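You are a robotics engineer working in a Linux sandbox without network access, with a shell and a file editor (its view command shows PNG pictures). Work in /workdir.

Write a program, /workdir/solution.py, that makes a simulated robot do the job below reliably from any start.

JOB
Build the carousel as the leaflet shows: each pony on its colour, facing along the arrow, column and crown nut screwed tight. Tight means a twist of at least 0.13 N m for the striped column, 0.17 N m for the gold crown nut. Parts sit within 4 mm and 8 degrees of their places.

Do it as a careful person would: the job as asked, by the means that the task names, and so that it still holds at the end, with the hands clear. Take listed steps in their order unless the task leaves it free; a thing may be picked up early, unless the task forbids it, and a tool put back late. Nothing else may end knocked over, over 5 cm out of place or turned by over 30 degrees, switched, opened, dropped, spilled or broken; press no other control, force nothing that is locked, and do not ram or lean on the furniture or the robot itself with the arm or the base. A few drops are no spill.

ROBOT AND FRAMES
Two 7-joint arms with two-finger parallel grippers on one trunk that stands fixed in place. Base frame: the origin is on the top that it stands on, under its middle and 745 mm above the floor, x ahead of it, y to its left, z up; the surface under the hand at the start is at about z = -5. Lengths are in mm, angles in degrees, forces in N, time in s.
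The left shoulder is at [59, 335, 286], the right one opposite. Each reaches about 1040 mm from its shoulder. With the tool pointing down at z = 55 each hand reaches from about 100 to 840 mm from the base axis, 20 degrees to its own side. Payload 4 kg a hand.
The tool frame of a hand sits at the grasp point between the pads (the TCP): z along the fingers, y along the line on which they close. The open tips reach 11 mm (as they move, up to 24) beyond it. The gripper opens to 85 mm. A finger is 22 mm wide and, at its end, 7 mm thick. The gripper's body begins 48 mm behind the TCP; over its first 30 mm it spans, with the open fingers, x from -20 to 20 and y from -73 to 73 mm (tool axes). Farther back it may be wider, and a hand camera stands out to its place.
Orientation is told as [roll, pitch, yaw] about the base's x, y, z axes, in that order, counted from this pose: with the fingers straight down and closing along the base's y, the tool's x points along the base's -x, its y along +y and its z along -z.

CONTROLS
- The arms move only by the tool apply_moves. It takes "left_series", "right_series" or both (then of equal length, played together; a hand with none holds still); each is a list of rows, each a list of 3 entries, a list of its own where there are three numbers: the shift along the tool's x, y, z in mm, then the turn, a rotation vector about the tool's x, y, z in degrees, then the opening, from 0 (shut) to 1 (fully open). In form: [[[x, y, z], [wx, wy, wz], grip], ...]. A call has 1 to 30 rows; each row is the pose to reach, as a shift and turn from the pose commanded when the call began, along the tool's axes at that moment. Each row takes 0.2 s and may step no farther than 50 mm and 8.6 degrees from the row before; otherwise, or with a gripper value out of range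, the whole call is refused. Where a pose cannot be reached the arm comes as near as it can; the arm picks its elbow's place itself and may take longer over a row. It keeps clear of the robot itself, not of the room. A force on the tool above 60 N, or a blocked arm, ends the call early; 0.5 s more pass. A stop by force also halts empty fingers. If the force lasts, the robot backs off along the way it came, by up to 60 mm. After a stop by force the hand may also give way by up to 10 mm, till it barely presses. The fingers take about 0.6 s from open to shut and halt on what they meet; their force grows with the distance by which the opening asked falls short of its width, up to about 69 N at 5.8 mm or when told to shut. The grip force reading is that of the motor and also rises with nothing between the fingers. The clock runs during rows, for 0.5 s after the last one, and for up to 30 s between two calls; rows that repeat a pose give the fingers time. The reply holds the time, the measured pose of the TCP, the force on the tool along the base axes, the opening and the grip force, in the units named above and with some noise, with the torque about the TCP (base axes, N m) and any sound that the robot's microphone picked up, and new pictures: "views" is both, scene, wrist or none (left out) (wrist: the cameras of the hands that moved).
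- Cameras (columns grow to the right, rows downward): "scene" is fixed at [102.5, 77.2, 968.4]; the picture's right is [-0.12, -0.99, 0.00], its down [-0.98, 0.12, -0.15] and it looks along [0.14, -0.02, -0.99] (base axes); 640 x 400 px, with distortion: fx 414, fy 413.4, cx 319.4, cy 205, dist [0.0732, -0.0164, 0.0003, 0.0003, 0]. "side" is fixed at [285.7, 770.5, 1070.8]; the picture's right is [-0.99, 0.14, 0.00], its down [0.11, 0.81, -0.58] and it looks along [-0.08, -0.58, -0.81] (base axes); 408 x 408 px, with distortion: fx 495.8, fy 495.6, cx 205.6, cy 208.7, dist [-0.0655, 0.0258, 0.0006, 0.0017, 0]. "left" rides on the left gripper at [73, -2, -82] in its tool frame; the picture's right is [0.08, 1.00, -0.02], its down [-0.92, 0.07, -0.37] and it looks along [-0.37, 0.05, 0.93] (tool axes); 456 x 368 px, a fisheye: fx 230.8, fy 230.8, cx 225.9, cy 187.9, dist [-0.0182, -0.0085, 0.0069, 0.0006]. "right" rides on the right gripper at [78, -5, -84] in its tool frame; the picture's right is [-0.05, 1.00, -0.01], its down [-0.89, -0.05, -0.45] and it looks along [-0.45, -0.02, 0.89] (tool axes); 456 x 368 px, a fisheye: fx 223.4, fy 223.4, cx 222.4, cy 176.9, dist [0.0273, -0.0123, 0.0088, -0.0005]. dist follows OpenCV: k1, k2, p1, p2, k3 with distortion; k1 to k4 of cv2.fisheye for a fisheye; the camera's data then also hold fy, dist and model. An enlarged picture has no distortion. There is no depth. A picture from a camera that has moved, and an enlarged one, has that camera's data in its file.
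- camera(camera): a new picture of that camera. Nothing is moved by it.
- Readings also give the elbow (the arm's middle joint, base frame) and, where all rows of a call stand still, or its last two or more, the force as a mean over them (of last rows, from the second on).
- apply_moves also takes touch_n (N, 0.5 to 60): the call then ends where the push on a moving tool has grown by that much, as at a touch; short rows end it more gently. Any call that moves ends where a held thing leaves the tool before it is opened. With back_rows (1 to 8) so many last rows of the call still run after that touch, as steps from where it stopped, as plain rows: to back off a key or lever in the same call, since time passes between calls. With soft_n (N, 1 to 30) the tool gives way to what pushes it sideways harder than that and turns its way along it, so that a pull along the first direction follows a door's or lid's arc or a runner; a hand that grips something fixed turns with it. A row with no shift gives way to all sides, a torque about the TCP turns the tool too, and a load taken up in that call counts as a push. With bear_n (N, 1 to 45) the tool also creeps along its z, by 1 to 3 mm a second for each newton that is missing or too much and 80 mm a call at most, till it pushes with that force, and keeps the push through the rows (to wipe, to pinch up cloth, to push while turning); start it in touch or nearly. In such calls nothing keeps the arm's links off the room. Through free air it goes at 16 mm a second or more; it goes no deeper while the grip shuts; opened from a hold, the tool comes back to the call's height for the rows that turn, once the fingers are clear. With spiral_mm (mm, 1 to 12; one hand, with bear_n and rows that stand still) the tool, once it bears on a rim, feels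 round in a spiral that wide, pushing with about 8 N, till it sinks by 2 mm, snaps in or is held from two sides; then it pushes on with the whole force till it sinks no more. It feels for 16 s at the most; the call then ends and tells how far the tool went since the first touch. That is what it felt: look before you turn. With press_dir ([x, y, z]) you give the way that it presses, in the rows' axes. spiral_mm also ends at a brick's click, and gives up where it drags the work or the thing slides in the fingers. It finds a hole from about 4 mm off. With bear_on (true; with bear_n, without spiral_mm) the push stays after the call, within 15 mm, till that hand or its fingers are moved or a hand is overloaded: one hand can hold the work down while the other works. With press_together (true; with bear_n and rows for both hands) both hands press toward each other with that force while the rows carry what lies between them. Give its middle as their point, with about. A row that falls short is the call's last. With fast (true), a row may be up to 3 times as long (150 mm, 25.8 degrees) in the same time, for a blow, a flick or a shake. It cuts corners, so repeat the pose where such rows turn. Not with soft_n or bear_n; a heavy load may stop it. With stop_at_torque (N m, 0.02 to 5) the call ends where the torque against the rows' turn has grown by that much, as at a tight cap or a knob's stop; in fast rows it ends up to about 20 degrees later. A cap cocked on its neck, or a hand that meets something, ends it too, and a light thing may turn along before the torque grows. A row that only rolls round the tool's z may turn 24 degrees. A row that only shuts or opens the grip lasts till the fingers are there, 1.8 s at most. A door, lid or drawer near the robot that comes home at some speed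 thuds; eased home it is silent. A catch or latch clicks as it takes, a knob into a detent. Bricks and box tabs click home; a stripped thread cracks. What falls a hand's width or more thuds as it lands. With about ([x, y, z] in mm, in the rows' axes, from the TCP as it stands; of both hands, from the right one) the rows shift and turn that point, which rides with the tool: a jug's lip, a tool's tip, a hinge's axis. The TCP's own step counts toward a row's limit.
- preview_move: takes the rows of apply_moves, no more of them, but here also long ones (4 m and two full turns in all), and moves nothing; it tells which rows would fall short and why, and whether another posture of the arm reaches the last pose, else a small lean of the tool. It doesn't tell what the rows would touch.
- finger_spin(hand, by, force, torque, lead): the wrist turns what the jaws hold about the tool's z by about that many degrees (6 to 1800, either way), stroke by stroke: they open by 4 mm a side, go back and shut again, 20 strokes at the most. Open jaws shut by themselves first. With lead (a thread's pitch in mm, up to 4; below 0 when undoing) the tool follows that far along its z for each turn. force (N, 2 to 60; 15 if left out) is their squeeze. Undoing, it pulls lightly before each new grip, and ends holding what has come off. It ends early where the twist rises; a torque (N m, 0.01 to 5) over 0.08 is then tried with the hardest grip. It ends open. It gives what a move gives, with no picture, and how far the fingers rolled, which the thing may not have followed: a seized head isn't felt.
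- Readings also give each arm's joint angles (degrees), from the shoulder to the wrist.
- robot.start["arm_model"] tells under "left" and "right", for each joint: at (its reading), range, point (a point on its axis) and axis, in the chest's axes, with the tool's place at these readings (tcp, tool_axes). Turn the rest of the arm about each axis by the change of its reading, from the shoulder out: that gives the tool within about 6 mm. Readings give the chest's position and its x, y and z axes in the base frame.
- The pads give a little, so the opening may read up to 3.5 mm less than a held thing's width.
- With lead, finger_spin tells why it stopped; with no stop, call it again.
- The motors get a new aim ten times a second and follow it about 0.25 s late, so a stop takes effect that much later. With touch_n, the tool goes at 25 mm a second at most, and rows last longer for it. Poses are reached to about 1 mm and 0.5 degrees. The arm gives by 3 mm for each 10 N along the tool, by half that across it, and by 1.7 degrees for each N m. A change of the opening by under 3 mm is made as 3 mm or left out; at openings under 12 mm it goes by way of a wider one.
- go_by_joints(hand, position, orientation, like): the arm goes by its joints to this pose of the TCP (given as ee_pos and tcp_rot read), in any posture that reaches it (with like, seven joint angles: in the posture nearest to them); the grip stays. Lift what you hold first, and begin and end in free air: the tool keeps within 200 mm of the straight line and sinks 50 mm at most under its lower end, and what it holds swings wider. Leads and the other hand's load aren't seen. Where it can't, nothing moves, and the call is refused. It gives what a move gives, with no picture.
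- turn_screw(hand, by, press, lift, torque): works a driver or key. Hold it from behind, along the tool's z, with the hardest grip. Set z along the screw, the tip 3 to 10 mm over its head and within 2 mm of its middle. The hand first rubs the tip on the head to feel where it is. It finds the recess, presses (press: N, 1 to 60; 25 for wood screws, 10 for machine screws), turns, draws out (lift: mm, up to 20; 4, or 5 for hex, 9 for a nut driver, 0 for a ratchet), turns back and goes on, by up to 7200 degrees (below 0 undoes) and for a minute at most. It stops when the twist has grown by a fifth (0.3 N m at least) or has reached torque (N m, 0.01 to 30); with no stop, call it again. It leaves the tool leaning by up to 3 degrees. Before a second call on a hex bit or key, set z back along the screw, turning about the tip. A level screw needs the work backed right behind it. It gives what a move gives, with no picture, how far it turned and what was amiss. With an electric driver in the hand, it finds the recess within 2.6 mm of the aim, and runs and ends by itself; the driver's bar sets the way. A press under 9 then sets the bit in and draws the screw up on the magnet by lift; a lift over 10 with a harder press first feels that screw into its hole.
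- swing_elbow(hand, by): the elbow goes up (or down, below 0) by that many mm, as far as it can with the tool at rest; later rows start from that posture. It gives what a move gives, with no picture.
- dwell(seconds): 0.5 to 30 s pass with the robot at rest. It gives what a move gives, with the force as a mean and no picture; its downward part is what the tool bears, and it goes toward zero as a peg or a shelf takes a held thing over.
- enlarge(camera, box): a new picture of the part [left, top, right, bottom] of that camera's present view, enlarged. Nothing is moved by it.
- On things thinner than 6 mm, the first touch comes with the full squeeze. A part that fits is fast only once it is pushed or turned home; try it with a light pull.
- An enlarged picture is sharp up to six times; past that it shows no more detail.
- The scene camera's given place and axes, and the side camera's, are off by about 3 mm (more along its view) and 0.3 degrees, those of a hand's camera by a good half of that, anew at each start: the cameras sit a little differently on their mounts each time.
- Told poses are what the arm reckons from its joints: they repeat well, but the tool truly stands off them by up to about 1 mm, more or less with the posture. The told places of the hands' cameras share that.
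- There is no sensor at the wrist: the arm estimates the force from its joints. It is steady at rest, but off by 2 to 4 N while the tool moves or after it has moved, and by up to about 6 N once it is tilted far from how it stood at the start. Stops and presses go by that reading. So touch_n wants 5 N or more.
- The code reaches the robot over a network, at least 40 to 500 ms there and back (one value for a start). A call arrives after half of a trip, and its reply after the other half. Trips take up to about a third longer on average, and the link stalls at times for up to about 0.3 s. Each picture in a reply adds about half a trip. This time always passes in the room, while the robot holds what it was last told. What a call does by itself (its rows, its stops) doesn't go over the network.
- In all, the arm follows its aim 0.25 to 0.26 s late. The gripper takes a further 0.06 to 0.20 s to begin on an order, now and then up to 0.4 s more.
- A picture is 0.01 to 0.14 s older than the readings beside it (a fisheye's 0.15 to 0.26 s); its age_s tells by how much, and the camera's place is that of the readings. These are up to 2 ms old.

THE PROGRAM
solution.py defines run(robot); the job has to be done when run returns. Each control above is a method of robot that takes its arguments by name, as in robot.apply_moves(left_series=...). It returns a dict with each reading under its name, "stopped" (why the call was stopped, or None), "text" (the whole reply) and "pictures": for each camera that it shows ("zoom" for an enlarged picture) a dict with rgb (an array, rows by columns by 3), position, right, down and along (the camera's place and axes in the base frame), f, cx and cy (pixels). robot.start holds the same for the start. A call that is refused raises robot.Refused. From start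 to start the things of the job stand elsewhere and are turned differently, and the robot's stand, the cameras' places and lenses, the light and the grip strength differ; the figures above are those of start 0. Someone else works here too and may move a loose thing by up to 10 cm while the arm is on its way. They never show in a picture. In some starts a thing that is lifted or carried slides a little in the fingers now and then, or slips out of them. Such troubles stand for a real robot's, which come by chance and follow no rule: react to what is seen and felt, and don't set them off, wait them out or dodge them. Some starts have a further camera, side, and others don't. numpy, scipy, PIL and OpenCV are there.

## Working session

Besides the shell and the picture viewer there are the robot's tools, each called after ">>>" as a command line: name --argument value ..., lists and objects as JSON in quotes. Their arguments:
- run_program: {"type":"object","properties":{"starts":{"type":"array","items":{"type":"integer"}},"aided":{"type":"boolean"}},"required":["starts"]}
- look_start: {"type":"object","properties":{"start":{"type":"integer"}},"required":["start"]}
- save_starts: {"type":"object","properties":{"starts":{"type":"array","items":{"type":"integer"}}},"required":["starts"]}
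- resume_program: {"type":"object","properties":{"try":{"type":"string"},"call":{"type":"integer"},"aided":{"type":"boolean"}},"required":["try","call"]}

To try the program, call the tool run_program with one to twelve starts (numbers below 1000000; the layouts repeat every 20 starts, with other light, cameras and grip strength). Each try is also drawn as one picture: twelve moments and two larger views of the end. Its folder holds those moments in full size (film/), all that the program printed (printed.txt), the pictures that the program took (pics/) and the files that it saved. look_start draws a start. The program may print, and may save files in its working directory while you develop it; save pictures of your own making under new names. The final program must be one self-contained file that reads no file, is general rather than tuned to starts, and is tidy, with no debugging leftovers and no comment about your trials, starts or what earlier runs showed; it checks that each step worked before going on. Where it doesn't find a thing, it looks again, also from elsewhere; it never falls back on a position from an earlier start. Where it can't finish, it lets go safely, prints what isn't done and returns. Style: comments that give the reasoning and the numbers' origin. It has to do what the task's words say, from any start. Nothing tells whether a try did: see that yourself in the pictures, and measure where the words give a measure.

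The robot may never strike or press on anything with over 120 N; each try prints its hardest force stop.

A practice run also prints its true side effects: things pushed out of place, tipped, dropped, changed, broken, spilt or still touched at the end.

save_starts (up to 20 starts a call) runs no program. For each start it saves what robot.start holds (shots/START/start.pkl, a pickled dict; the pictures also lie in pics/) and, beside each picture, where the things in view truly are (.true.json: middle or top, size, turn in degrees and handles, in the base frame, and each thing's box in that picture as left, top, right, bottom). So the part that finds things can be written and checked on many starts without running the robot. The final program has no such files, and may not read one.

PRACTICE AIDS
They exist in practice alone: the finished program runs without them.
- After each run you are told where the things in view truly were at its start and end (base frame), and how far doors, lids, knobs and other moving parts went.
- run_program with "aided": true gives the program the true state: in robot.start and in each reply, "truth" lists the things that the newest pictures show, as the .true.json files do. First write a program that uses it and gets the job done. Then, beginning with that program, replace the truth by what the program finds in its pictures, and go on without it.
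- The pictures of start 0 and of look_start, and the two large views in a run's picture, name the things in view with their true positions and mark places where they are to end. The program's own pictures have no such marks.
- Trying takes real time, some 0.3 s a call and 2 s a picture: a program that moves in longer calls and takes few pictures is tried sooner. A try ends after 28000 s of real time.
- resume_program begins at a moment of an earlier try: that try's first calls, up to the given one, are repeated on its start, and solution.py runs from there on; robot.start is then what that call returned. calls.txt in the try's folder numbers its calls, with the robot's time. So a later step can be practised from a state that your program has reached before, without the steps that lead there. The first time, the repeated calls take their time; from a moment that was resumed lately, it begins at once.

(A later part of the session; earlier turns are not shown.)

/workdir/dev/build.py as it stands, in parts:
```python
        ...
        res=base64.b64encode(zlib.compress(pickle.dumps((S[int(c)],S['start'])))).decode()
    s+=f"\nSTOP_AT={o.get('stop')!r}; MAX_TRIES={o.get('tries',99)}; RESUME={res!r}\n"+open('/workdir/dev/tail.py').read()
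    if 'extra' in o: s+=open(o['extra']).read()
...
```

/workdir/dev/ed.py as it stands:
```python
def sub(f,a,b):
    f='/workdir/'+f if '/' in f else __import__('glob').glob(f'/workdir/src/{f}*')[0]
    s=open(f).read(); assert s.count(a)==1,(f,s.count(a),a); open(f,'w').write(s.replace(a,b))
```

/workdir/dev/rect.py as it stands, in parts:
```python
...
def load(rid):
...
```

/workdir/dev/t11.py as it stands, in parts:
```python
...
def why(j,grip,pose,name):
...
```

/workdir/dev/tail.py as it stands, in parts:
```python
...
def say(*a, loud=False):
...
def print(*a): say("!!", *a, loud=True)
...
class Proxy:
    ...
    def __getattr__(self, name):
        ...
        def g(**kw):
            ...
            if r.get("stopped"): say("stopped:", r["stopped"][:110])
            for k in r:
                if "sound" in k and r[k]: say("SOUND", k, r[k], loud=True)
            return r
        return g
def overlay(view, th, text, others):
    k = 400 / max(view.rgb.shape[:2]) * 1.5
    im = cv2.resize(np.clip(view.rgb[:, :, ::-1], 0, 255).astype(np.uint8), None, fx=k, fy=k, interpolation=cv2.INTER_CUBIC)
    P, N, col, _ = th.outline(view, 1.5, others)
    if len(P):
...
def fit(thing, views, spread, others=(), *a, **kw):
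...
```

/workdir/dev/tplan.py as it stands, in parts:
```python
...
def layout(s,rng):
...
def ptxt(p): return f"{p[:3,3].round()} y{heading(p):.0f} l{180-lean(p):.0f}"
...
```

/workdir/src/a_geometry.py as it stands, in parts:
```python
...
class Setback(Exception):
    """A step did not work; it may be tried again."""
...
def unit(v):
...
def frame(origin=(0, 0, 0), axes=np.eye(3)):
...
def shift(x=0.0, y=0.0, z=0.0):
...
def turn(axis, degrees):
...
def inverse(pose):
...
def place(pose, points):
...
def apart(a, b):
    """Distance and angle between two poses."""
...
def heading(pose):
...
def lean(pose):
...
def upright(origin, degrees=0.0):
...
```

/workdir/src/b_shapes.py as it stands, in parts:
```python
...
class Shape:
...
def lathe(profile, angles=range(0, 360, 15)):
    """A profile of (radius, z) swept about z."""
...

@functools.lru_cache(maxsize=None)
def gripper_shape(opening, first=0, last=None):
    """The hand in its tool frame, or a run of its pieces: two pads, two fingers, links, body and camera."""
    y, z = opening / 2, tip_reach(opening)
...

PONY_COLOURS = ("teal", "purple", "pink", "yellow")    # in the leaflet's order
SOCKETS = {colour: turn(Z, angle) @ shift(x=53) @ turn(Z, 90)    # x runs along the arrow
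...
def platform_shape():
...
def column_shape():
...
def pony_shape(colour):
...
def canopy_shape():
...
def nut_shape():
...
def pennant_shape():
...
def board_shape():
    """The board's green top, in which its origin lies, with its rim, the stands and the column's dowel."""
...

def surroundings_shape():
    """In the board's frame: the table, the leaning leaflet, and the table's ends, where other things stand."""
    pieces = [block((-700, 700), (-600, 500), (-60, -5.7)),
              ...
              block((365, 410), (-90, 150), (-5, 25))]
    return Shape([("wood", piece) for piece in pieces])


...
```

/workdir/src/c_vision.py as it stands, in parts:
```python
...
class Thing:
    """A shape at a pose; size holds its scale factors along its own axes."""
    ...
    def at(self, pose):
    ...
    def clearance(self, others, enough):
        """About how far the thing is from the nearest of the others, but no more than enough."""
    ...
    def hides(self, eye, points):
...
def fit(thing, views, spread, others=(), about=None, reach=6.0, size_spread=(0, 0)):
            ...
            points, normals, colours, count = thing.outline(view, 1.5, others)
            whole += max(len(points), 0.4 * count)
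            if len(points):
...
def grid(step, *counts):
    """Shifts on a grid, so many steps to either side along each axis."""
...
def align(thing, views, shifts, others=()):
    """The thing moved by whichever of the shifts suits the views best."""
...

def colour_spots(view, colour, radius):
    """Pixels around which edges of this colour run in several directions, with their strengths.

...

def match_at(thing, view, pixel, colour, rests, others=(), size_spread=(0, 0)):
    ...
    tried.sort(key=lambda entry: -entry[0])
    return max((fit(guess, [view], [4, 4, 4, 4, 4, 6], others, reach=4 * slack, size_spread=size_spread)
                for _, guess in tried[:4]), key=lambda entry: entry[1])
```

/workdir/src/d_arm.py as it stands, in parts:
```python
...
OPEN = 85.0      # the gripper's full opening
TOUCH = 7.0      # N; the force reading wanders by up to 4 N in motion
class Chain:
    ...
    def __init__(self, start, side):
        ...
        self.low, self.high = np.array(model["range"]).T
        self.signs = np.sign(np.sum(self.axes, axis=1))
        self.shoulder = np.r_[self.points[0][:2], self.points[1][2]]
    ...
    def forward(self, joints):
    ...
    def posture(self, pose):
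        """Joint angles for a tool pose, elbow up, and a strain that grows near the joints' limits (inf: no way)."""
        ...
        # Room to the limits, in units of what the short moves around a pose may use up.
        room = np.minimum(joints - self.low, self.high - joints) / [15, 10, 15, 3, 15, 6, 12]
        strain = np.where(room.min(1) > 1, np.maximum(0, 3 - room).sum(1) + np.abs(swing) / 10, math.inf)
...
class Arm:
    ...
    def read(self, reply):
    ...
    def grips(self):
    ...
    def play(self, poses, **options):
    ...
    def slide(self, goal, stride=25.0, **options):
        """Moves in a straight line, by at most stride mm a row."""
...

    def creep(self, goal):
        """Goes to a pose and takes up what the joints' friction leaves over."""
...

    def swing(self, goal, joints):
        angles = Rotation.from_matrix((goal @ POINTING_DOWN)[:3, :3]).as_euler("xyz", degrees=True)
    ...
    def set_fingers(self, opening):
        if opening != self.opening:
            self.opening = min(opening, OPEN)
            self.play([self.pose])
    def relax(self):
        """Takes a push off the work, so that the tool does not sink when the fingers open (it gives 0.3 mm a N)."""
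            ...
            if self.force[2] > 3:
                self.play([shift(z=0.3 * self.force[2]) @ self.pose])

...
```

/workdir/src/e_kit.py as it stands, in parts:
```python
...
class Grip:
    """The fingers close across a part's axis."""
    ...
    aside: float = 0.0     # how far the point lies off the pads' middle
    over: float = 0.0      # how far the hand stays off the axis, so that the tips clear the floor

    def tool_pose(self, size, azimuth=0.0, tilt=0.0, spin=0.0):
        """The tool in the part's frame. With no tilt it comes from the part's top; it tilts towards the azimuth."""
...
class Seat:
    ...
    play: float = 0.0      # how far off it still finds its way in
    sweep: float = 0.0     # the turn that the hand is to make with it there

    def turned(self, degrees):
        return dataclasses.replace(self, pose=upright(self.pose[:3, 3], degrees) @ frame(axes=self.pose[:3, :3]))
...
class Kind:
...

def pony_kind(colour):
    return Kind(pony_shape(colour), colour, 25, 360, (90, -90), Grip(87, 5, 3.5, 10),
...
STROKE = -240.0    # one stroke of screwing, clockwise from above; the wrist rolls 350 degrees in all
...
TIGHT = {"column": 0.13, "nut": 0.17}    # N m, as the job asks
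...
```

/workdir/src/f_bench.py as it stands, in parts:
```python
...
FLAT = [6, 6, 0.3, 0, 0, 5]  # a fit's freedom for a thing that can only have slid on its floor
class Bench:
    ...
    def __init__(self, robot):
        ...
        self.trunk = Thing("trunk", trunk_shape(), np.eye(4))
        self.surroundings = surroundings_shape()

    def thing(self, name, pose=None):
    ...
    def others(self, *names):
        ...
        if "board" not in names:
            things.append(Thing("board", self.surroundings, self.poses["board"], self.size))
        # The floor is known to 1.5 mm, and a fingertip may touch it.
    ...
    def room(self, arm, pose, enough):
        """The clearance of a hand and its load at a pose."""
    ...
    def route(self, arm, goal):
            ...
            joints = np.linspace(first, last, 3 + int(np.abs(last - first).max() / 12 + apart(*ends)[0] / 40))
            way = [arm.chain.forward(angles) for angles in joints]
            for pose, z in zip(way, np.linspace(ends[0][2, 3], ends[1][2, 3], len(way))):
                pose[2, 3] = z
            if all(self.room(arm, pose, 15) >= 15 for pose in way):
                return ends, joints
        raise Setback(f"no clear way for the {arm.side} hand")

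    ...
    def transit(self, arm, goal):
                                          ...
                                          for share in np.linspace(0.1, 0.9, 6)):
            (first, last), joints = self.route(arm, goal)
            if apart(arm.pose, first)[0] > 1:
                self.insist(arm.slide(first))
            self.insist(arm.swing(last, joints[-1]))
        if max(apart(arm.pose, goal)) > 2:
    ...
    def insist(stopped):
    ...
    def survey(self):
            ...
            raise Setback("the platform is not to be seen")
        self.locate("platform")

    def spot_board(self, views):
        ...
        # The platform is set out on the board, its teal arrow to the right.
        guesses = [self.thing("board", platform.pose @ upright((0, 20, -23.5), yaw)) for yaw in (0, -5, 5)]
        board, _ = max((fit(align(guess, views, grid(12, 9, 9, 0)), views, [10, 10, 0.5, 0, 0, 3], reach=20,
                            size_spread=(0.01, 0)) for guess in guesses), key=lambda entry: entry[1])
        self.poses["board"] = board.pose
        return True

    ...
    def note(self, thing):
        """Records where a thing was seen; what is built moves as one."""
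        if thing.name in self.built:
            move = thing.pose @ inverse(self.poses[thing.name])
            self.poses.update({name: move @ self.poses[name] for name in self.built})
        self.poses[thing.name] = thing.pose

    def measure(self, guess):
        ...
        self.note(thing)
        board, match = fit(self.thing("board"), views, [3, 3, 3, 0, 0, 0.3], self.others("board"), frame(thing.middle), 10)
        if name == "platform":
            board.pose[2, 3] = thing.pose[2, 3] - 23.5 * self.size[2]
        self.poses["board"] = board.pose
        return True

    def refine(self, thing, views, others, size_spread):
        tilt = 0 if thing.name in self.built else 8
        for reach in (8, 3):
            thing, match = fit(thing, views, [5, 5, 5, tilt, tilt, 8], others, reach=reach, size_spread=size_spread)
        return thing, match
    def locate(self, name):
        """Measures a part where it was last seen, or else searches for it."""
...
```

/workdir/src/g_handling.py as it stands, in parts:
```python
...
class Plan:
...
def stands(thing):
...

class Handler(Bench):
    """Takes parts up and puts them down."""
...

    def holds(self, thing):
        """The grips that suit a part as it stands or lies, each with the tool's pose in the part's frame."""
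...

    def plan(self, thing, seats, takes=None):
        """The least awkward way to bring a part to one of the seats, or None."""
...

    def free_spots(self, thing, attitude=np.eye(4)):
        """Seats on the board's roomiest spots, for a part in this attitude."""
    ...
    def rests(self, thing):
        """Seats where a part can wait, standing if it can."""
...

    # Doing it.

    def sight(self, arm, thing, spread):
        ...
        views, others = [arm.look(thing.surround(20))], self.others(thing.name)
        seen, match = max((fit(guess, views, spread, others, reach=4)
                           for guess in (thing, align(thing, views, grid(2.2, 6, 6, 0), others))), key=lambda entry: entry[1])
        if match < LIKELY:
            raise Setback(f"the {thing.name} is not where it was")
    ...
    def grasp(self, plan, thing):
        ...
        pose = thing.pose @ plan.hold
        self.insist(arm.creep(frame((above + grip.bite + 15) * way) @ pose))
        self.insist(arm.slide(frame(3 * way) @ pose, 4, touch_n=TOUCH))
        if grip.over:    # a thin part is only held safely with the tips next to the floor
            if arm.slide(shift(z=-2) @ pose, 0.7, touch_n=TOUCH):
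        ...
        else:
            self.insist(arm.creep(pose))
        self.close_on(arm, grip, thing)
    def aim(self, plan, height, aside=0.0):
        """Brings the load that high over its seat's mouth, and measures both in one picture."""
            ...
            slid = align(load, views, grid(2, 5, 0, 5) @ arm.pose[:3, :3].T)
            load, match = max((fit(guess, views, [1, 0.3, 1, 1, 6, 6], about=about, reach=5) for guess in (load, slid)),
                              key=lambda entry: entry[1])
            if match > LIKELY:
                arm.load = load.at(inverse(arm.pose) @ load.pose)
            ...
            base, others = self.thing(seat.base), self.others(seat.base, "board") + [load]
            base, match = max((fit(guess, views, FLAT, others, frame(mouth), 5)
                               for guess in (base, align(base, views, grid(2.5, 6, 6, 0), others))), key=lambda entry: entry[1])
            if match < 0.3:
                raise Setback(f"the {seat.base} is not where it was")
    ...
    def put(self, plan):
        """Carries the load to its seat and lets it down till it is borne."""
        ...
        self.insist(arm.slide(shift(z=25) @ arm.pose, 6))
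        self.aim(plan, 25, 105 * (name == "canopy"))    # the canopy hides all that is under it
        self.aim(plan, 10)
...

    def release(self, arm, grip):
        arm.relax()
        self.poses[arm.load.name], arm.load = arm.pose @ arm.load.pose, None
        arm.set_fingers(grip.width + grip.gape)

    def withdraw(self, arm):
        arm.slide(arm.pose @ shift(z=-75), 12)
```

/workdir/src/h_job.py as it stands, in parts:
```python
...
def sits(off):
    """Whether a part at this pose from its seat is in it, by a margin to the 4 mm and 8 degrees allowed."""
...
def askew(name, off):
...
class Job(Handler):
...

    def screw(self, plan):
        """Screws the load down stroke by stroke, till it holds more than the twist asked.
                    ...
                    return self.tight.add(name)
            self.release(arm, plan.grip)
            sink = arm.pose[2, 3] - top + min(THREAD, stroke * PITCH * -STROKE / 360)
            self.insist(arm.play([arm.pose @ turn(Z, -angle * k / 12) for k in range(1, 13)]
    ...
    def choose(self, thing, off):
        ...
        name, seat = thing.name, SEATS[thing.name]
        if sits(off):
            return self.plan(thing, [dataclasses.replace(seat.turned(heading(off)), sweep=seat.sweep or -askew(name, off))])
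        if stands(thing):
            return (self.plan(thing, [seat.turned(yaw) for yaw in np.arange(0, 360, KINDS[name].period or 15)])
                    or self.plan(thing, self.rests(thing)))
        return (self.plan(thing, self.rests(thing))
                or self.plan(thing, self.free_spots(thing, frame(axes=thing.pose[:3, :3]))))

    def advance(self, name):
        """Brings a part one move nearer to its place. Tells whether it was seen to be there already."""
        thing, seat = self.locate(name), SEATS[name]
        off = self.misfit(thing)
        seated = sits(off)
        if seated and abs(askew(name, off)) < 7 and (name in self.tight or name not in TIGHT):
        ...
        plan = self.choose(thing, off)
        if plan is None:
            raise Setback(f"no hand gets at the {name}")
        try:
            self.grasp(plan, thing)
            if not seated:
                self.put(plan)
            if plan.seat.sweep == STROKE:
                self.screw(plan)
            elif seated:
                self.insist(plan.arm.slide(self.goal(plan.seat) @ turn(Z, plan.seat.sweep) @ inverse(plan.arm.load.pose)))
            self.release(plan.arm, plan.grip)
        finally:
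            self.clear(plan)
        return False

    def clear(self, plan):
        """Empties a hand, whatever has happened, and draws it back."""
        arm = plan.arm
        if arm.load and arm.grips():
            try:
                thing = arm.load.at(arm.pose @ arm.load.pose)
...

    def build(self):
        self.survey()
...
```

```bash
cd /workdir; python3 - <<'E'
import sys; sys.path.insert(0,'dev')
from ed import sub
# vision
sub('c_','whole += max(len(points), 0.4 * count)','whole += max(len(points), min(0.4 * count, 120))')
sub('c_','''def colour_spots(view''','''def best_fit(guesses, *arguments, **options):
    return max((fit(guess, *arguments, **options) for guess in guesses), key=lambda entry: entry[1])


def colour_spots(view''')
sub('c_','''    return max((fit(guess, [view], [4, 4, 4, 4, 4, 6], others, reach=4 * slack, size_spread=size_spread)
                for _, guess in tried[:4]), key=lambda entry: entry[1])''','''    return best_fit([guess for _, guess in tried[:4]], [view], [4, 4, 4, 4, 4, 6], others, None, 4 * slack, size_spread)''')
# arm
sub('d_','''        self.signs =''','''        self.low[3] = 20    # a stretched arm could not lift what it has taken
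        self.signs =''')
sub('d_','''        room = np.minimum(joints - self.low, self.high - joints) / [15, 10, 15, 3, 15, 6, 12]''','''        room = np.minimum((joints - self.low) / [15, 10, 15, 10, 15, 6, 12], (self.high - joints) / [15, 10, 15, 2, 15, 5, 12])''')
s=open('src/d_arm.py').read()
a=s.index("    def creep("); b=s.index("    def swing(")
s=s[:a]+'''    def settle(self, goal):
        """Comes down to a pose in steps, each of which takes up the lag that the joints' friction has left."""
        return any(self.slide(shift(z=rise) @ goal, 5, touch_n=TOUCH) for rise in (3, 1.5, 0))

'''+s[b:]
s=s.replace("        if opening != self.opening:\n            self.opening = min(opening, OPEN)","        if opening != self.opening:\n            self.opening = opening")
s=s.replace("shift(z=0.3 * self.force[2]) @ self.pose","shift(z=0.4 * self.force[2]) @ self.pose") if False else s
open('src/d_arm.py','w').write(s)
# shapes
sub('b_','''def surroundings_shape():
    """In the board's frame: the table, the leaning leaflet, and the table's ends, where other things stand."""''','''@functools.lru_cache(maxsize=None)
def surroundings_shape(ends):
    """In the board's frame: the table, the leaning leaflet, and the table's ends, where other things stand."""''')
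sub('b_','''    return Shape([("wood", piece) for piece in pieces])''','''    return Shape([("wood", piece) for piece in pieces[:None if ends else 2]])''')
sub('b_','''PONY_COLOURS = (''','''DECK = 22.0    # height of the platform's deck, in which its origin lies
PONY_COLOURS = (''')
# kit
sub('e_','''    over: float = 0.0      # how far the hand stays off the axis, so that the tips clear the floor
''','''    over: float = 0.0      # how far the hand stays off the axis, so that the tips clear the floor
    tilts: tuple = (0, 15, -15, 30, -30)
''')
s=open('src/e_kit.py').read()
a=s.index("def pony_kind"); b=s.index("PARTS =")
s=s[:a]+'''FROM_TOP, FROM_FOOT = (35, 45, 55, 65, 80, 90), (90, 105, 120)


def corner_grip(height, width, tilts):
    """For a thin part on the floor: the pads' lowest corner, rounded by 4.7 mm, takes it."""
    return Grip(height, width, 4.7, 7, 6.2 if tilts == FROM_TOP else -6.2, 1.5, tilts)


KINDS = {"board": Kind(board_shape(), "green", 300),
         "platform": Kind(platform_shape(), "teal", 22),
         "canopy": Kind(canopy_shape(), "red", 60, 60, (), Grip(37, 31.6, 6)),
         "column": Kind(column_shape(), "gold", 18, 0, (90,), Grip(81.5, 30, 12),
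                        (Grip(55, 24, 7, tilts=FROM_TOP + FROM_FOOT),)),
         **{f"{colour} pony": Kind(pony_shape(colour), colour, 25, 360, (90, -90), Grip(89, 5, 6, 10),
                                   (corner_grip(90, 5, FROM_TOP), corner_grip(10, 8, FROM_FOOT)))
            for colour in PONY_COLOURS},
         "nut": Kind(nut_shape(), "gold", 16, 0, (90, 115), Grip(11, 27, 5),
                     (Grip(11, 27, 6, 12, tilts=FROM_TOP + FROM_FOOT),)),
         "pennant": Kind(pennant_shape(), "blue", 15, 360, (87, -87), Grip(53, 12, 5),
                         (corner_grip(22, 6, FROM_TOP), corner_grip(53, 12, FROM_TOP), corner_grip(4, 6, FROM_TOP),
                          corner_grip(9, 6, FROM_FOOT), corner_grip(53, 12, FROM_FOOT)))}
'''+s[b:]
s=s.replace('''    sweep: float = 0.0     # the turn that the hand is to make with it there
''','''    sweep: float = 0.0     # the turn that the hand is to make with it there
    toll: float = 0.0      # what else speaks against it
''')
open('src/e_kit.py','w').write(s)
# bench
sub('f_','''        self.surroundings = surroundings_shape()
''','''        self.wary = True    # keeps the hands away from the table's ends
''')
sub('f_','''Thing("board", self.surroundings, self.poses''','''Thing("board", surroundings_shape(self.wary), self.poses''')
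sub('f_','''            way = [arm.chain.forward(angles) for angles in joints]
            for pose, z in zip(way, np.linspace(ends[0][2, 3], ends[1][2, 3], len(way))):
                pose[2, 3] = z
            if all(self.room(arm, pose, 15) >= 15 for pose in way):
                return ends, joints
''','''            if all(self.room(arm, arm.chain.forward(angles), 15) >= 15 for angles in joints):
                return *ends, last
''')
sub('f_','(first, last), joints = self.route','first, last, joints = self.route')
sub('f_','arm.swing(last, joints[-1])','arm.swing(last, joints)')
sub('f_','upright((0, 20, -23.5), yaw)','upright((0, 20, -DECK), yaw)')
sub('f_','''        board, _ = max((fit(align(guess, views, grid(12, 9, 9, 0)), views, [10, 10, 0.5, 0, 0, 3], reach=20,
                            size_spread=(0.01, 0)) for guess in guesses), key=lambda entry: entry[1])
        self.poses["board"] = board.pose
''','''        board, _ = best_fit([align(guess, views, grid(12, 9, 9, 0)) for guess in guesses], views, [10, 10, 0.5, 0, 0, 3],
                            reach=20, size_spread=(0.01, 0))
        self.poses["board"] = upright(board.pose[:3, 3], heading(board.pose))
''')
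sub('f_','''        self.locate("platform")
''','''        # The close look shows how far the distant camera is off, for the other things too.
        rough = self.poses["platform"][:3, 3]
        error = self.locate("platform").pose[:3, 3] - rough
        error[:2] *= np.linalg.norm(error[:2]) < 10
        for name in self.poses.keys() - {"platform"}:
            self.poses[name] = frame(error) @ self.poses[name]
        self.poses["board"][2, 3] = self.poses["platform"][2, 3] - DECK * self.size[2]
''')
sub('f_','''        board, match = fit(self.thing("board"), views, [3, 3, 3, 0, 0, 0.3], self.others("board"), frame(thing.middle), 10)
        if name == "platform":
            board.pose[2, 3] = thing.pose[2, 3] - 23.5 * self.size[2]
        self.poses["board"] = board.pose
''','''        board, match = fit(self.thing("board"), views, [2, 2, 0, 0, 0, 0.2], self.others("board"), frame(thing.middle), 8)
        if match > 0.3 and name != "platform":
            self.note(board)
''')
sub('f_','''        tilt = 0 if thing.name in self.built else 8
        for reach in (8, 3):
            thing, match = fit(thing, views, [5, 5, 5, tilt, tilt, 8], others''','''        for reach in (8, 3):
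            thing, match = fit(thing, views, [5, 5, 5, 8, 8, 8], others''')
sub('f_','''        """Records where a thing was seen; what is built moves as one."""
        if thing.name in self.built:
            move = thing.pose @ inverse(self.poses[thing.name])
            self.poses.update({name: move @ self.poses[name] for name in self.built})
        self.poses[thing.name] = thing.pose
''','''        """Records where a thing was seen; what is built moves as one and stays level."""
        if thing.name in self.built:
            old, new = (upright(pose[:3, 3], heading(pose)) for pose in (self.poses[thing.name], thing.pose))
            for name in self.built:
                pose = new @ inverse(old) @ self.poses[name]
                self.poses[name] = upright(pose[:3, 3], heading(pose))
        else:
            self.poses[thing.name] = thing.pose
''')
# handling
s=open('src/g_handling.py').read()
a=s.index("    def holds("); b=s.index("    def plan(")
s=s[:a]+'''    def holds(self, thing, tilted=True):
        """The grips that suit a part as it stands or lies, each with the tool's pose in the part's frame."""
        kind = KINDS[thing.name]
        if stands(thing):
            angles = [(kind.top_grip, azimuth, tilt, 0) for tilt in kind.top_grip.tilts if tilted or not tilt
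                      for azimuth in range(0, 360, 45 if tilt else 15)]
        else:
            skyward = math.degrees(math.atan2(thing.pose[2, 1], thing.pose[2, 0]))
            angles = [(grip, skyward, tilt, spin) for grip in kind.side_grips for tilt in grip.tilts for spin in (0, 180)]
        holds = [(grip, grip.tool_pose(self.size, *rest)) for grip, *rest in angles]
        return [(grip, hold) for grip, hold in holds    # the fingers must meet nothing else of the part
                if Thing("hand", gripper_shape(round(grip.width + 3)), thing.pose @ hold).clearance([thing], 1) > 0.2]

    def awkwardness(self, arm, grip, pose, name, limit=30):
        """What speaks against a tool pose and the way down to it: strained joints and little room (inf: no way)."""
        poses = [shift(z=rise) @ pose for rise in (1, 20, 45, 80)]
        cost = max(arm.chain.posture(pose)[1] for pose in poses[::3]) + (180 - lean(pose)) / 15
        opening, others = round(grip.width + grip.gape), self.others(name)
        for shape, least, ample in ((gripper_shape(opening, 4), 3, 15), (gripper_shape(opening, 0, 4), 0.5, 3)):
            gap = ample
            for pose in poses:
                if gap > least and cost < limit:
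                    gap = Thing("hand", shape, pose).clearance(others, gap)
            cost += 2 * (ample / gap - 1) if gap > least else math.inf
        return cost if cost < limit else math.inf

    def takes(self, thing, tilted=True):
        """The ways to take a part, the least awkward first."""
        return sorted(((self.awkwardness(arm, grip, thing.pose @ hold, thing.name) + 3 * (arm in self.parked), arm, grip, hold)
                       for grip, hold in self.holds(thing, tilted) for arm in self.arms), key=lambda take: take[0])

'''+s[b:]
a=s.index("    def plan("); b=s.index("    def free_spots(")
s=s[:a]+'''    def plan(self, thing, takes, seats):
        """The least awkward way to bring a part to one of the seats, or None."""
        best, least, known = None, 40, {}
        for (first, arm, grip, hold), seat in itertools.product(takes, seats):
            if first > least:
                break
            if grip.height < seat.depth + 5 and seat.depth:
                continue
            goal = self.goal(seat)
            cost = first + seat.toll + sum(np.divide(apart(thing.pose, goal), (100, 120)))
            eye = (goal @ hold @ arm.mount)[:3, 3]
            mouth = place(goal, lathe([(12, seat.depth + 2)], range(0, 360, 45)))
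            cost += 8 * (1 - unit(eye - mouth[0])[2])    # an error in height misleads a slanting look
            if cost < least and seat.base == "platform" and "column" in self.built:
                cost += 5 * self.thing("column").hides(eye, mouth).mean()
            worst = 0
            for angle in np.linspace(0, seat.sweep, 1 + math.ceil(abs(seat.sweep) / 30)):
                if cost + worst < least:
                    pose = shift(z=seat.depth - entry(grip, seat)) @ goal @ turn(Z, angle) @ hold
                    key = (arm, grip.width, *pose.round(1).flat)
                    if key not in known:
                        known[key] = self.awkwardness(arm, grip, pose, thing.name, least - first)
                    worst = max(worst, known[key])
            if cost + worst < least:
                best, least = Plan(arm, grip, hold, seat), cost + worst
        return best

'''+s[b:]
s=s.replace('''class Handler(Bench):''','''def entry(grip, seat):
    """How far the hand brings a part in. Where the pads lie along its foot, it slides the rest of the way."""
    return min(seat.depth, 6) if grip.over and grip.height < 30 else seat.depth


class Handler(Bench):''')
s=s.replace('''    # Doing it.
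''','''    def lay_bys(self, thing):
        """Seats where a part can lie such that a hand can set it upright from there."""
        seats = self.free_spots(thing, frame(axes=thing.pose[:3, :3]))
        grip = KINDS[thing.name].side_grips[0]
        hold = grip.tool_pose(self.size, math.degrees(math.atan2(thing.pose[2, 1], thing.pose[2, 0])), 55)
        for seat in seats:
            seat.toll = min(self.awkwardness(arm, grip, self.goal(seat) @ hold, thing.name) for arm in self.arms)
        return seats

    # Doing it.
''')
s=s.replace('''        seen, match = max((fit(guess, views, spread, others, reach=4)
                           for guess in (thing, align(thing, views, grid(2.2, 6, 6, 0), others))), key=lambda entry: entry[1])
''','''        seen, match = best_fit([thing, align(thing, views, grid(2.2, 6, 6, 0), others)], views, spread, others, reach=4)
''')
s=s.replace('''        self.insist(arm.creep(frame((above + grip.bite + 15) * way) @ pose))
        self.insist(arm.slide(frame(3 * way) @ pose, 4, touch_n=TOUCH))
''','''        for height in (above + grip.bite + 15, 3):
            self.insist(arm.slide(frame(height * way) @ pose, 5, touch_n=TOUCH))
''')
s=s.replace("            self.insist(arm.creep(pose))","            self.insist(arm.slide(pose))")
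s=s.replace('''            load, match = max((fit(guess, views, [1, 0.3, 1, 1, 6, 6], about=about, reach=5) for guess in (load, slid)),
                              key=lambda entry: entry[1])
''','''            load, match = best_fit([load, slid], views, [1, 0.3, 1, 1, 6, 6], (), about, 5)
''')
s=s.replace('''            base, match = max((fit(guess, views, FLAT, others, frame(mouth), 5)
                               for guess in (base, align(base, views, grid(2.5, 6, 6, 0), others))), key=lambda entry: entry[1])
''','''            base, match = best_fit([base, align(base, views, grid(2.5, 6, 6, 0), others)], views, FLAT, others, frame(mouth), 5)
''')
a=s.index("        self.aim(plan, 25,"); b=s.index("    def release(")
s=s[:a]+'''        if name == "canopy":    # it hides all that is under it
            self.aim(plan, 20, 105)
        for _ in range(3):
            before = self.goal(seat) @ inverse(arm.load.pose)
            self.aim(plan, 18)
            if max(apart(before, self.goal(seat) @ inverse(arm.load.pose))) < 3:
                break
        depth = seat.depth * self.size[2]
        rings = [lathe([(1.6 * ring * seat.play, 0)], np.linspace(0, 360, 6 * ring, endpoint=False)) for ring in (1, 2)]
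        for offset in itertools.chain([(0, 0, 0)], *rings):
            mouth = frame(offset + depth * Z) @ self.goal(seat) @ inverse(arm.load.pose)
            if not arm.settle(shift(z=3) @ mouth):
                arm.slide(shift(z=-depth - 8) @ mouth, 1, touch_n=TOUCH)
            if not depth or mouth[2, 3] - arm.pose[2, 3] > max(entry(plan.grip, seat) / 2, entry(plan.grip, seat) - 4):
                return
            arm.slide(shift(z=5) @ arm.pose)
        raise Setback(f"the {name} does not go in")

    def put_aside(self, plan):
        arm = plan.arm
        thing = arm.load.at(arm.pose @ arm.load.pose)
        if rest := self.plan(thing, [(0, arm, plan.grip, inverse(arm.load.pose))], self.rests(thing)):
            self.put(rest)

'''+s[b:]
a=s.index("    def withdraw(")
s=s[:a]+'''    def withdraw(self, plan):
        """Empties the hand, whatever has happened, and draws it back."""
        arm = plan.arm
        if arm.load:
            self.release(arm, plan.grip)
        arm.set_fingers(plan.grip.width + plan.grip.gape)
        arm.slide(arm.pose @ shift(z=-60), 15)
'''
s=s.replace('''        arm.relax()
        self.poses[arm.load.name], arm.load = arm.pose @ arm.load.pose, None
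''','''        self.poses[arm.load.name], arm.load = arm.pose @ arm.load.pose, None
        arm.relax()
''')
open('src/g_handling.py','w').write(s)
s=open('src/h_job.py').read()
a=s.index("    def screw("); b=s.index("            self.release(arm, plan.grip)\n            sink")
s=s[:a]+'''    def screw(self, plan, fresh):
        """Screws the load down stroke by stroke, till it holds more than the twist asked.

        The platform stands loose and would turn along at 0.08 N m, so it is pressed down, as hard as it needs.
        """
        arm, name = plan.arm, plan.arm.load.name
        top, free = arm.pose[2, 3], [0, arm.twist]

        def twist_after(degrees, press=14):
            rows = math.ceil(degrees / 24)
            self.insist(arm.play([arm.pose @ turn(Z, degrees * (k + 1) / rows) for k in range(rows)], bear_n=press))
            return arm.twist - np.median(free)

        for stroke in range(1, 9):
            angle, step = 0, 46 if fresh and stroke <= 3 else 15
            while angle + step <= -STROKE:
                angle += step
                held = twist_after(step)
                if held < 0.2:
                    free.append(arm.twist)
                for press in (14, 22, 30):
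                    if held < 0.11 or angle > 10 - STROKE:
                        break
                    angle += 6
                    held = np.mean([twist_after(2, press) for _ in range(3)])
                    if held > TIGHT[name] + 0.1:
                        return self.tight.add(name)
'''+s[b:]
a=s.index("        if sits(off):\n"); b=s.index("    def advance(")
s=s[:a]+'''        if sits(off):
            seat = dataclasses.replace(seat.turned(heading(off)), sweep=seat.sweep or -askew(name, off))
            return self.plan(thing, self.takes(thing, False), [seat])
        takes = self.takes(thing)
        if stands(thing):
            seats = [seat.turned(yaw) for yaw in np.arange(0, 360, KINDS[name].period or 15)]
            return (self.plan(thing, self.takes(thing, False) if seat.sweep else takes, seats)
                    or self.plan(thing, takes, self.rests(thing)))
        seats = [seat.turned(yaw) for yaw in range(0, 360, 15) if name == "pennant"]    # it can be turned afterwards
        return (self.plan(thing, takes, seats) or self.plan(thing, takes, self.rests(thing))
                or self.plan(thing, takes, self.lay_bys(thing)))

'''+s[b:]
a=s.index("            if not seated:\n"); b=s.index("    def build(")
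s=s[:a]+'''            try:
                if not seated:
                    self.put(plan)
            except Setback:
                if plan.arm.grips():
                    self.put_aside(plan)
                raise
            if plan.seat.sweep == STROKE:
                self.screw(plan, not seated)
            elif seated:
                self.insist(plan.arm.slide(plan.arm.pose @ turn(Z, -plan.seat.sweep)))
        finally:
            self.withdraw(plan)
        return False

'''+s[b:]
s=s.replace('''        if plan is None:
''','''        if plan is None:
            self.wary = False
''')
open('src/h_job.py','w').write(s)
sub('dev/tail.py','''            for k in r:
                if "sound" in k and r[k]: say("SOUND", k, r[k], loud=True)
''','''            for k in r:
                if k not in self.start and k not in ("truth",) and r[k]: say("EXTRA", k, r[k], loud=True)
            for line in r.get("text", "").splitlines():
                if any(w in line for w in ("sound", "heard", "thud", "crack", "click")): say("SOUND", line[:200], loud=True)
            if "bear_n" in kw:
                sd = "left" if "left_series" in kw else "right"
                say("bear_n", kw["bear_n"], round(kw[sd + "_series"][-1][1][2]), r[sd + "_ee_pos"], r[sd + "_wrist_force"], "q7", r[sd + "_joint angles"][6], "T", r[sd + "_ft_torque"][2])
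''')
E
(timeout 550 python3 dev/tplan.py 0 "range(0,10)" > tmp/a.txt 2>&1 &  timeout 550 python3 dev/tplan.py 1 "range(10,20)" > tmp/b.txt 2>&1; wait); cat tmp/a.txt tmp/b.txt | sed -E 's/\(0\.[01]\+/(/g'
```

```text
0 col:r0>pl(1.4) tea:r0>pl(0.3) pur:l0>pl(0.6) pin:r0>pl(0.4) yel:r15>pl(0.2) can:l0>bo(1.0) can:l0>bo(0.9) can:l0>bo(0.9) can:l0>bo(0.9) nut:l0>ca(1.0) pen:r22>nu(0.9) pen:l0>nu(0.2+0.4)
1 col:l0>pl(1.4) tea:l0>pl(0.7) pur:l0>pl(0.7) pin:r0>pl(0.4) yel:l0>pl(0.5) can:l0>bo(0.8) can:l0>bo(0.9) can:l0>bo(0.9) can:l0>bo(0.9) nut:l15>bo_(1.4) nut:l45>bo(1.5) nut:l0>ca(1.7) pen:r24>nu(0.7) pen:l0>nu(0.2+0.4)
2 col:l0>pl(1.3) tea:r0>pl(0.7) pur:r0>pl(0.7) pin:r0>pl(0.4) yel:l0>pl(0.6) can:r0>bo(1.0) can:r0>bo(1.1) can:r0>bo(0.8) can:r0>bo(0.8) nut:l0>bo_(1.1) nut:l35>bo(1.1) nut:l0>ca(1.4) pen:r39>nu(0.7) pen:l0>nu(0.2+0.5)
3 col:r0>pl(1.3) tea:r0>pl(0.3) pur:r0>pl(0.5) pin:l0>pl(0.7) yel:r0>pl(0.5) can:l0>bo(1.1) can:l0>bo(0.9) can:l0>bo(0.9) can:l0>bo(0.9) nut:l35>bo(1.4) nut:l0>ca(0.9) pen:r24>nu(0.2) pen:l0>nu(0.2+0.3)
4 col:l0>pl(0.6) tea:l0>pl(0.7) pur:l0>pl(0.7) pin:l0>pl(0.7) yel:l0>pl(0.7) can:l15>bo(0.6) can:l15>bo(0.5) can:l15>bo(0.5) can:l15>bo(0.5) nut:NOPLAN(0s) pen:l22>nu(0.9) pen:l0>nu(0.2+0.4)
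5 col:l0>pl(0.8) tea:r0>pl(0.7) pur:r0>pl(0.7) pin:r0>pl(0.5) yel:r0>pl(0.6) can:r0>bo(1.0) can:r0>bo(0.8) can:r0>bo(0.8) can:r0>bo(0.8) nut:l2>bo_(1.3) nut:r43>bo(1.1) nut:l0>ca(0.9) pen:r32>nu(0.6) pen:r0>nu(0.2+0.4)
6 col:l0>pl(1.2) tea:r0>pl(0.7) pur:r0>pl(0.7) pin:r0>pl(0.7) yel:l0>pl(0.6) can:l0>bo(1.0) can:l0>bo(0.8) can:r0>bo(0.9) can:r0>bo(0.8) nut:l45>bo(0.9) nut:l0>ca(0.5) pen:l25>nu(1.0) pen:l0>nu(0.2+0.7)
7 col:l0>pl(1.1) tea:r0>pl(0.5) pur:r0>pl(0.7) pin:r0>pl(0.4) yel:l0>pl(0.7) can:r0>bo(0.9) can:r0>bo(0.5) can:r0>bo(0.5) can:r0>bo(0.5) nut:l7>bo_(1.4) nut:l42>bo(1.0) nut:l0>ca(0.8) pen:r7>nu(0.7) pen:r0>nu(0.2+0.4)
8 col:l0>pl(1.3) tea:r0>pl(0.5) pur:l0>pl(0.7) pin:r0>pl(0.3) yel:l0>pl(0.6) can:l0>bo(1.2) can:l0>bo(1.1) can:l0>bo(1.2) can:l0>bo(1.2) nut:l45>bo(1.1) nut:r0>ca(1.2) pen:r22>nu(1.0) pen:l0>nu(0.2+0.5)
9 col:l0>pl(1.3) tea:r0>pl(0.4) pur:l0>pl(0.6) pin:r0>pl(0.2) yel:r15>pl(0.2) can:l0>bo(0.9) can:l0>bo(0.9) can:l0>bo(0.9) can:l0>bo(0.9) nut:l15>bo_(1.6) nut:l35>bo(1.9) nut:l0>ca(1.5) pen:l42>nu(1.1) pen:l0>nu(0.2+0.4)
10 col:l0>pl(1.4) tea:r0>pl(0.5) pur:l0>pl(0.6) pin:r30>pl(0.1) yel:l0>pl(0.4) can:l0>bo(1.1) can:l0>bo(0.9) can:l0>bo(0.9) can:l0>bo(0.9) nut:l0>bo_(1.9) nut:l45>bo(2.1) nut:r0>ca(1.6) pen:l32>nu(0.5) pen:l0>nu(0.2+0.5)
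11 col:l0>pl(1.4) tea:r0>pl(0.4) pur:r0>pl(0.6) pin:r0>pl(0.2) yel:r15>pl(0.2) can:l0>bo(1.1) can:l0>bo(1.0) can:l0>bo(1.0) can:l0>bo(1.0) nut:l42>bo(1.4) nut:r0>ca(1.3) pen:r36>nu(0.8) pen:l0>nu(0.2+0.5)
12 col:l0>pl(1.1) tea:l0>pl(0.7) pur:l0>pl(0.6) pin:l0>pl(0.7) yel:l0>pl(0.6) can:r0>bo(0.7) can:r0>bo(0.6) can:r0>bo(0.5) can:r0>bo(0.5) nut:l32>bo(1.0) NOLOOK nut:l15>bo(0.4) NOLOOK nut:l15>bo(0.4) NOLOOK nut:l15>bo(0.4) pen:NOPLAN(1s)
13 col:r0>pl(1.3) tea:r0>pl(0.5) pur:r0>pl(0.7) pin:r0>pl(0.4) yel:r0>pl(0.7) can:r0>bo(0.9) can:r0>bo(0.9) can:r0>bo(0.6) can:r0>bo(0.6) nut:r0>bo_(1.2) nut:l45>bo(1.1) nut:r0>ca(0.8) pen:r3>nu(0.5) pen:l0>nu(0.2+0.5)
14 col:r0>pl(1.3) tea:r0>pl(0.6) pur:r0>pl(0.7) pin:r0>pl(0.6) yel:r0>pl(0.7) can:r0>bo(0.7) can:r0>bo(0.6) can:r0>bo(0.6) can:r0>bo(0.6) nut:l43>bo(1.0) nut:l0>ca(0.9) pen:l0>nu(0.4) pen:l0>nu(0.2+0.6)
15 col:r0>pl(1.3) tea:r0>pl(0.7) pur:l0>pl(0.5) pin:r0>pl(0.7) yel:r0>pl(0.5) can:r0>bo(1.0) can:r0>bo(0.9) can:r0>bo(0.9) can:r0>bo(0.9) nut:l1>bo_(1.3) nut:l44>bo(1.5) nut:l0>ca(1.0) pen:l22>nu(1.0) pen:l0>nu(0.2+0.6)
16 col:l0>pl(1.1) tea:l0>pl(0.7) pur:l0>pl(0.7) pin:r0>pl(0.4) yel:l0>pl(0.6) can:l0>bo(1.0) can:l0>bo(0.9) can:r0>bo(0.9) can:r0>bo(0.7) nut:l35>bo(1.3) nut:l0>ca(0.8) pen:l7>nu(0.6) pen:l0>nu(0.2+0.3)
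17 col:l0>pl(1.2) tea:r0>pl(0.7) pur:r0>pl(0.7) pin:r0>pl(0.6) yel:l0>pl(0.5) can:r0>bo(1.0) can:r0>bo(0.8) can:r0>bo(0.8) can:r0>bo(0.8) nut:l45>bo(0.9) nut:l0>ca(0.7) pen:r33>nu(0.5) pen:r0>nu(0.2+0.6)
18 col:l0>pl(0.8) tea:r0>pl(0.4) pur:r0>pl(0.5) pin:r0>pl(0.6) yel:l0>pl(0.7) can:r0>bo(1.0) can:r0>bo(1.1) can:r0>bo(0.9) can:r0>bo(0.9) nut:l1>bo_(1.0) nut:l34>bo(0.7) nut:l0>ca(0.9) pen:r7>bo_(1.3) pen:l22>nu(1.5) pen:l0>nu(0.2+0.5)
19 col:l0>pl(0.8) tea:l0>pl(0.7) pur:l0>pl(0.7) pin:r0>pl(0.4) yel:r0>pl(0.4) can:l0>bo(0.9) can:l0>bo(0.5) can:l0>bo(0.5) can:l0>bo(0.5) nut:l3>bo_(1.0) nut:r42>bo(1.1) nut:l0>ca(0.8) pen:l8>nu(0.4) pen:l0>nu(0.2+0.4)
```

```bash
cd /workdir; python3 - <<'E'
import sys; sys.path.insert(0,'dev')
from ed import sub
sub('g_','''            if grip.height < seat.depth + 5 and seat.depth:
''','''            if seat.depth and grip.over and grip.height < 15:    # held by the end that has to go in
''')
E
cat > dev/t12.py <<'E'
import sys; sys.argv=sys.argv[:1]
exec(open('/workdir/dev/t11.py').read())
rng=np.random.default_rng(0)
j=layout(4,rng); th=j.thing('nut'); print(th.middle, ptxt(j.poses['board']))
for yaw in (0,90,180,270):
    t=th.at(frame(th.middle)@turn(Z,yaw)@frame(-th.middle)@th.pose); print(t.pose[:3,2],[round(x[0],1) for x in j.takes(t)[:4]])
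    for grip,hold in j.holds(t)[10:12]: print('  ',ptxt(t.pose@hold),*why(j,grip,t.pose@hold,'nut'))
j=layout(12,rng); print({k:v[:3,3].round() for k,v in j.poses.items()}, ptxt(j.poses['board']))
th=j.thing('pennant'); print([round(x[0],1) for x in j.takes(th)[:4]])
E
python3 dev/t12.py | sed 's/np.float64//g; s/array//g'; python3 dev/tplan.py 1 "[12,12,4,4]"
```

```text
[ 116.   -207.      8.09] [ 288. -106.    2.] y-98 l180
[-0.7   0.6  -0.39] [(4.4), (4.5), (4.5), (5.4)]
   [ 114. -206.   27.] y139 l23 [(0.0), (inf)] [(25.1, 'trunk5', 90), (4.9, 'board8', 1)]
   [ 114. -206.   27.] y-41 l23 [(0.0), (inf)] [(5.6, 'column12', 1), (4.9, 'board8', 1)]
[-0.6  -0.7  -0.39] [inf, inf, inf, inf]
   [ 115. -209.   27.] y-131 l23 [(0.0), inf] [(-53.3, 'trunk5', 1), (1.9, 'board8', 1)]
   [ 115. -209.   27.] y49 l23 [(0.7), inf] [(-53.3, 'trunk5', 1), (1.9, 'board8', 1)]
[ 0.7  -0.6  -0.39] [(3.5), inf, inf, inf]
   [ 118. -208.   27.] y-41 l23 [(0.0), (inf)] [(-27.1, 'column12', 1), (4.4, 'board8', 1)]
   [ 118. -208.   27.] y139 l23 [(0.9), (inf)] [(-27.1, 'column12', 1), (4.4, 'board8', 1)]
[ 0.6   0.7  -0.39] [inf, inf, inf, inf]
   [ 117. -205.   27.] y49 l23 [(0.0), (1.7)] [(-6.8, 'column12', 20), (1.9, 'board8', 1)]
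   [ 117. -205.   27.] y-131 l23 [(0.0), (3.7)] [(-6.8, 'column12', 20), (1.9, 'board8', 1)]
{'board': ([325., -75.,   2.]), 'platform': ([305., -74.,  23.]), 'canopy': ([ 365., -277.,    2.]), 'column': ([ 257., -208.,    2.]), 'teal pony': ([258.,  95.,   2.]), 'purple pony': ([263., 194.,   2.]), 'pink pony': ([343.,  91.,   2.]), 'yellow pony': ([348., 190.,   2.]), 'nut': ([  75., -212.,    9.]), 'pennant': ([486., 236.,   2.])} [325. -75.   2.] y-93 l180
[inf, inf, inf, inf]
12 col:l0>pl(0.1+1.1) tea:l0>pl(0.1+0.7) pur:l0>pl(0.1+0.6) pin:l0>pl(0.1+0.7) yel:l0>pl(0.0+0.6) can:r0>co(0.0+0.6) nut:l22>bo(0.1+0.4) nut:l0>ca(0.1+0.6) pen:l15>nu(0.1+0.5) pen:l0>nu(0.2+0.7)
12 col:l0>pl(0.1+1.1) tea:l0>pl(0.0+0.7) pur:l0>pl(0.0+0.6) pin:l0>pl(0.0+0.7) yel:l0>pl(0.0+0.6) can:r0>co(0.0+0.5) nut:l22>bo(0.1+0.4) nut:l0>ca(0.1+0.6) pen:l45>nu(0.1+0.7) pen:l0>nu(0.2+0.3)
4 col:l0>pl(0.1+0.6) tea:l0>pl(0.0+0.6) pur:l0>pl(0.0+0.7) pin:l0>pl(0.0+0.6) yel:l0>pl(0.1+0.7) can:l15>co(0.0+0.3) nut:NOPLAN(0s) pen:r3>bo_(0.1+1.6) pen:l32>nu(0.1+1.5) pen:l0>nu(0.2+0.5)
4 col:l0>pl(0.1+0.6) tea:l0>pl(0.0+0.6) pur:l0>pl(0.1+0.7) pin:l0>pl(0.1+0.6) yel:l0>pl(0.0+0.6) can:l15>co(0.0+0.3) nut:NOPLAN(0s) pen:l22>nu(0.1+0.8) pen:l0>nu(0.2+0.4)
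```

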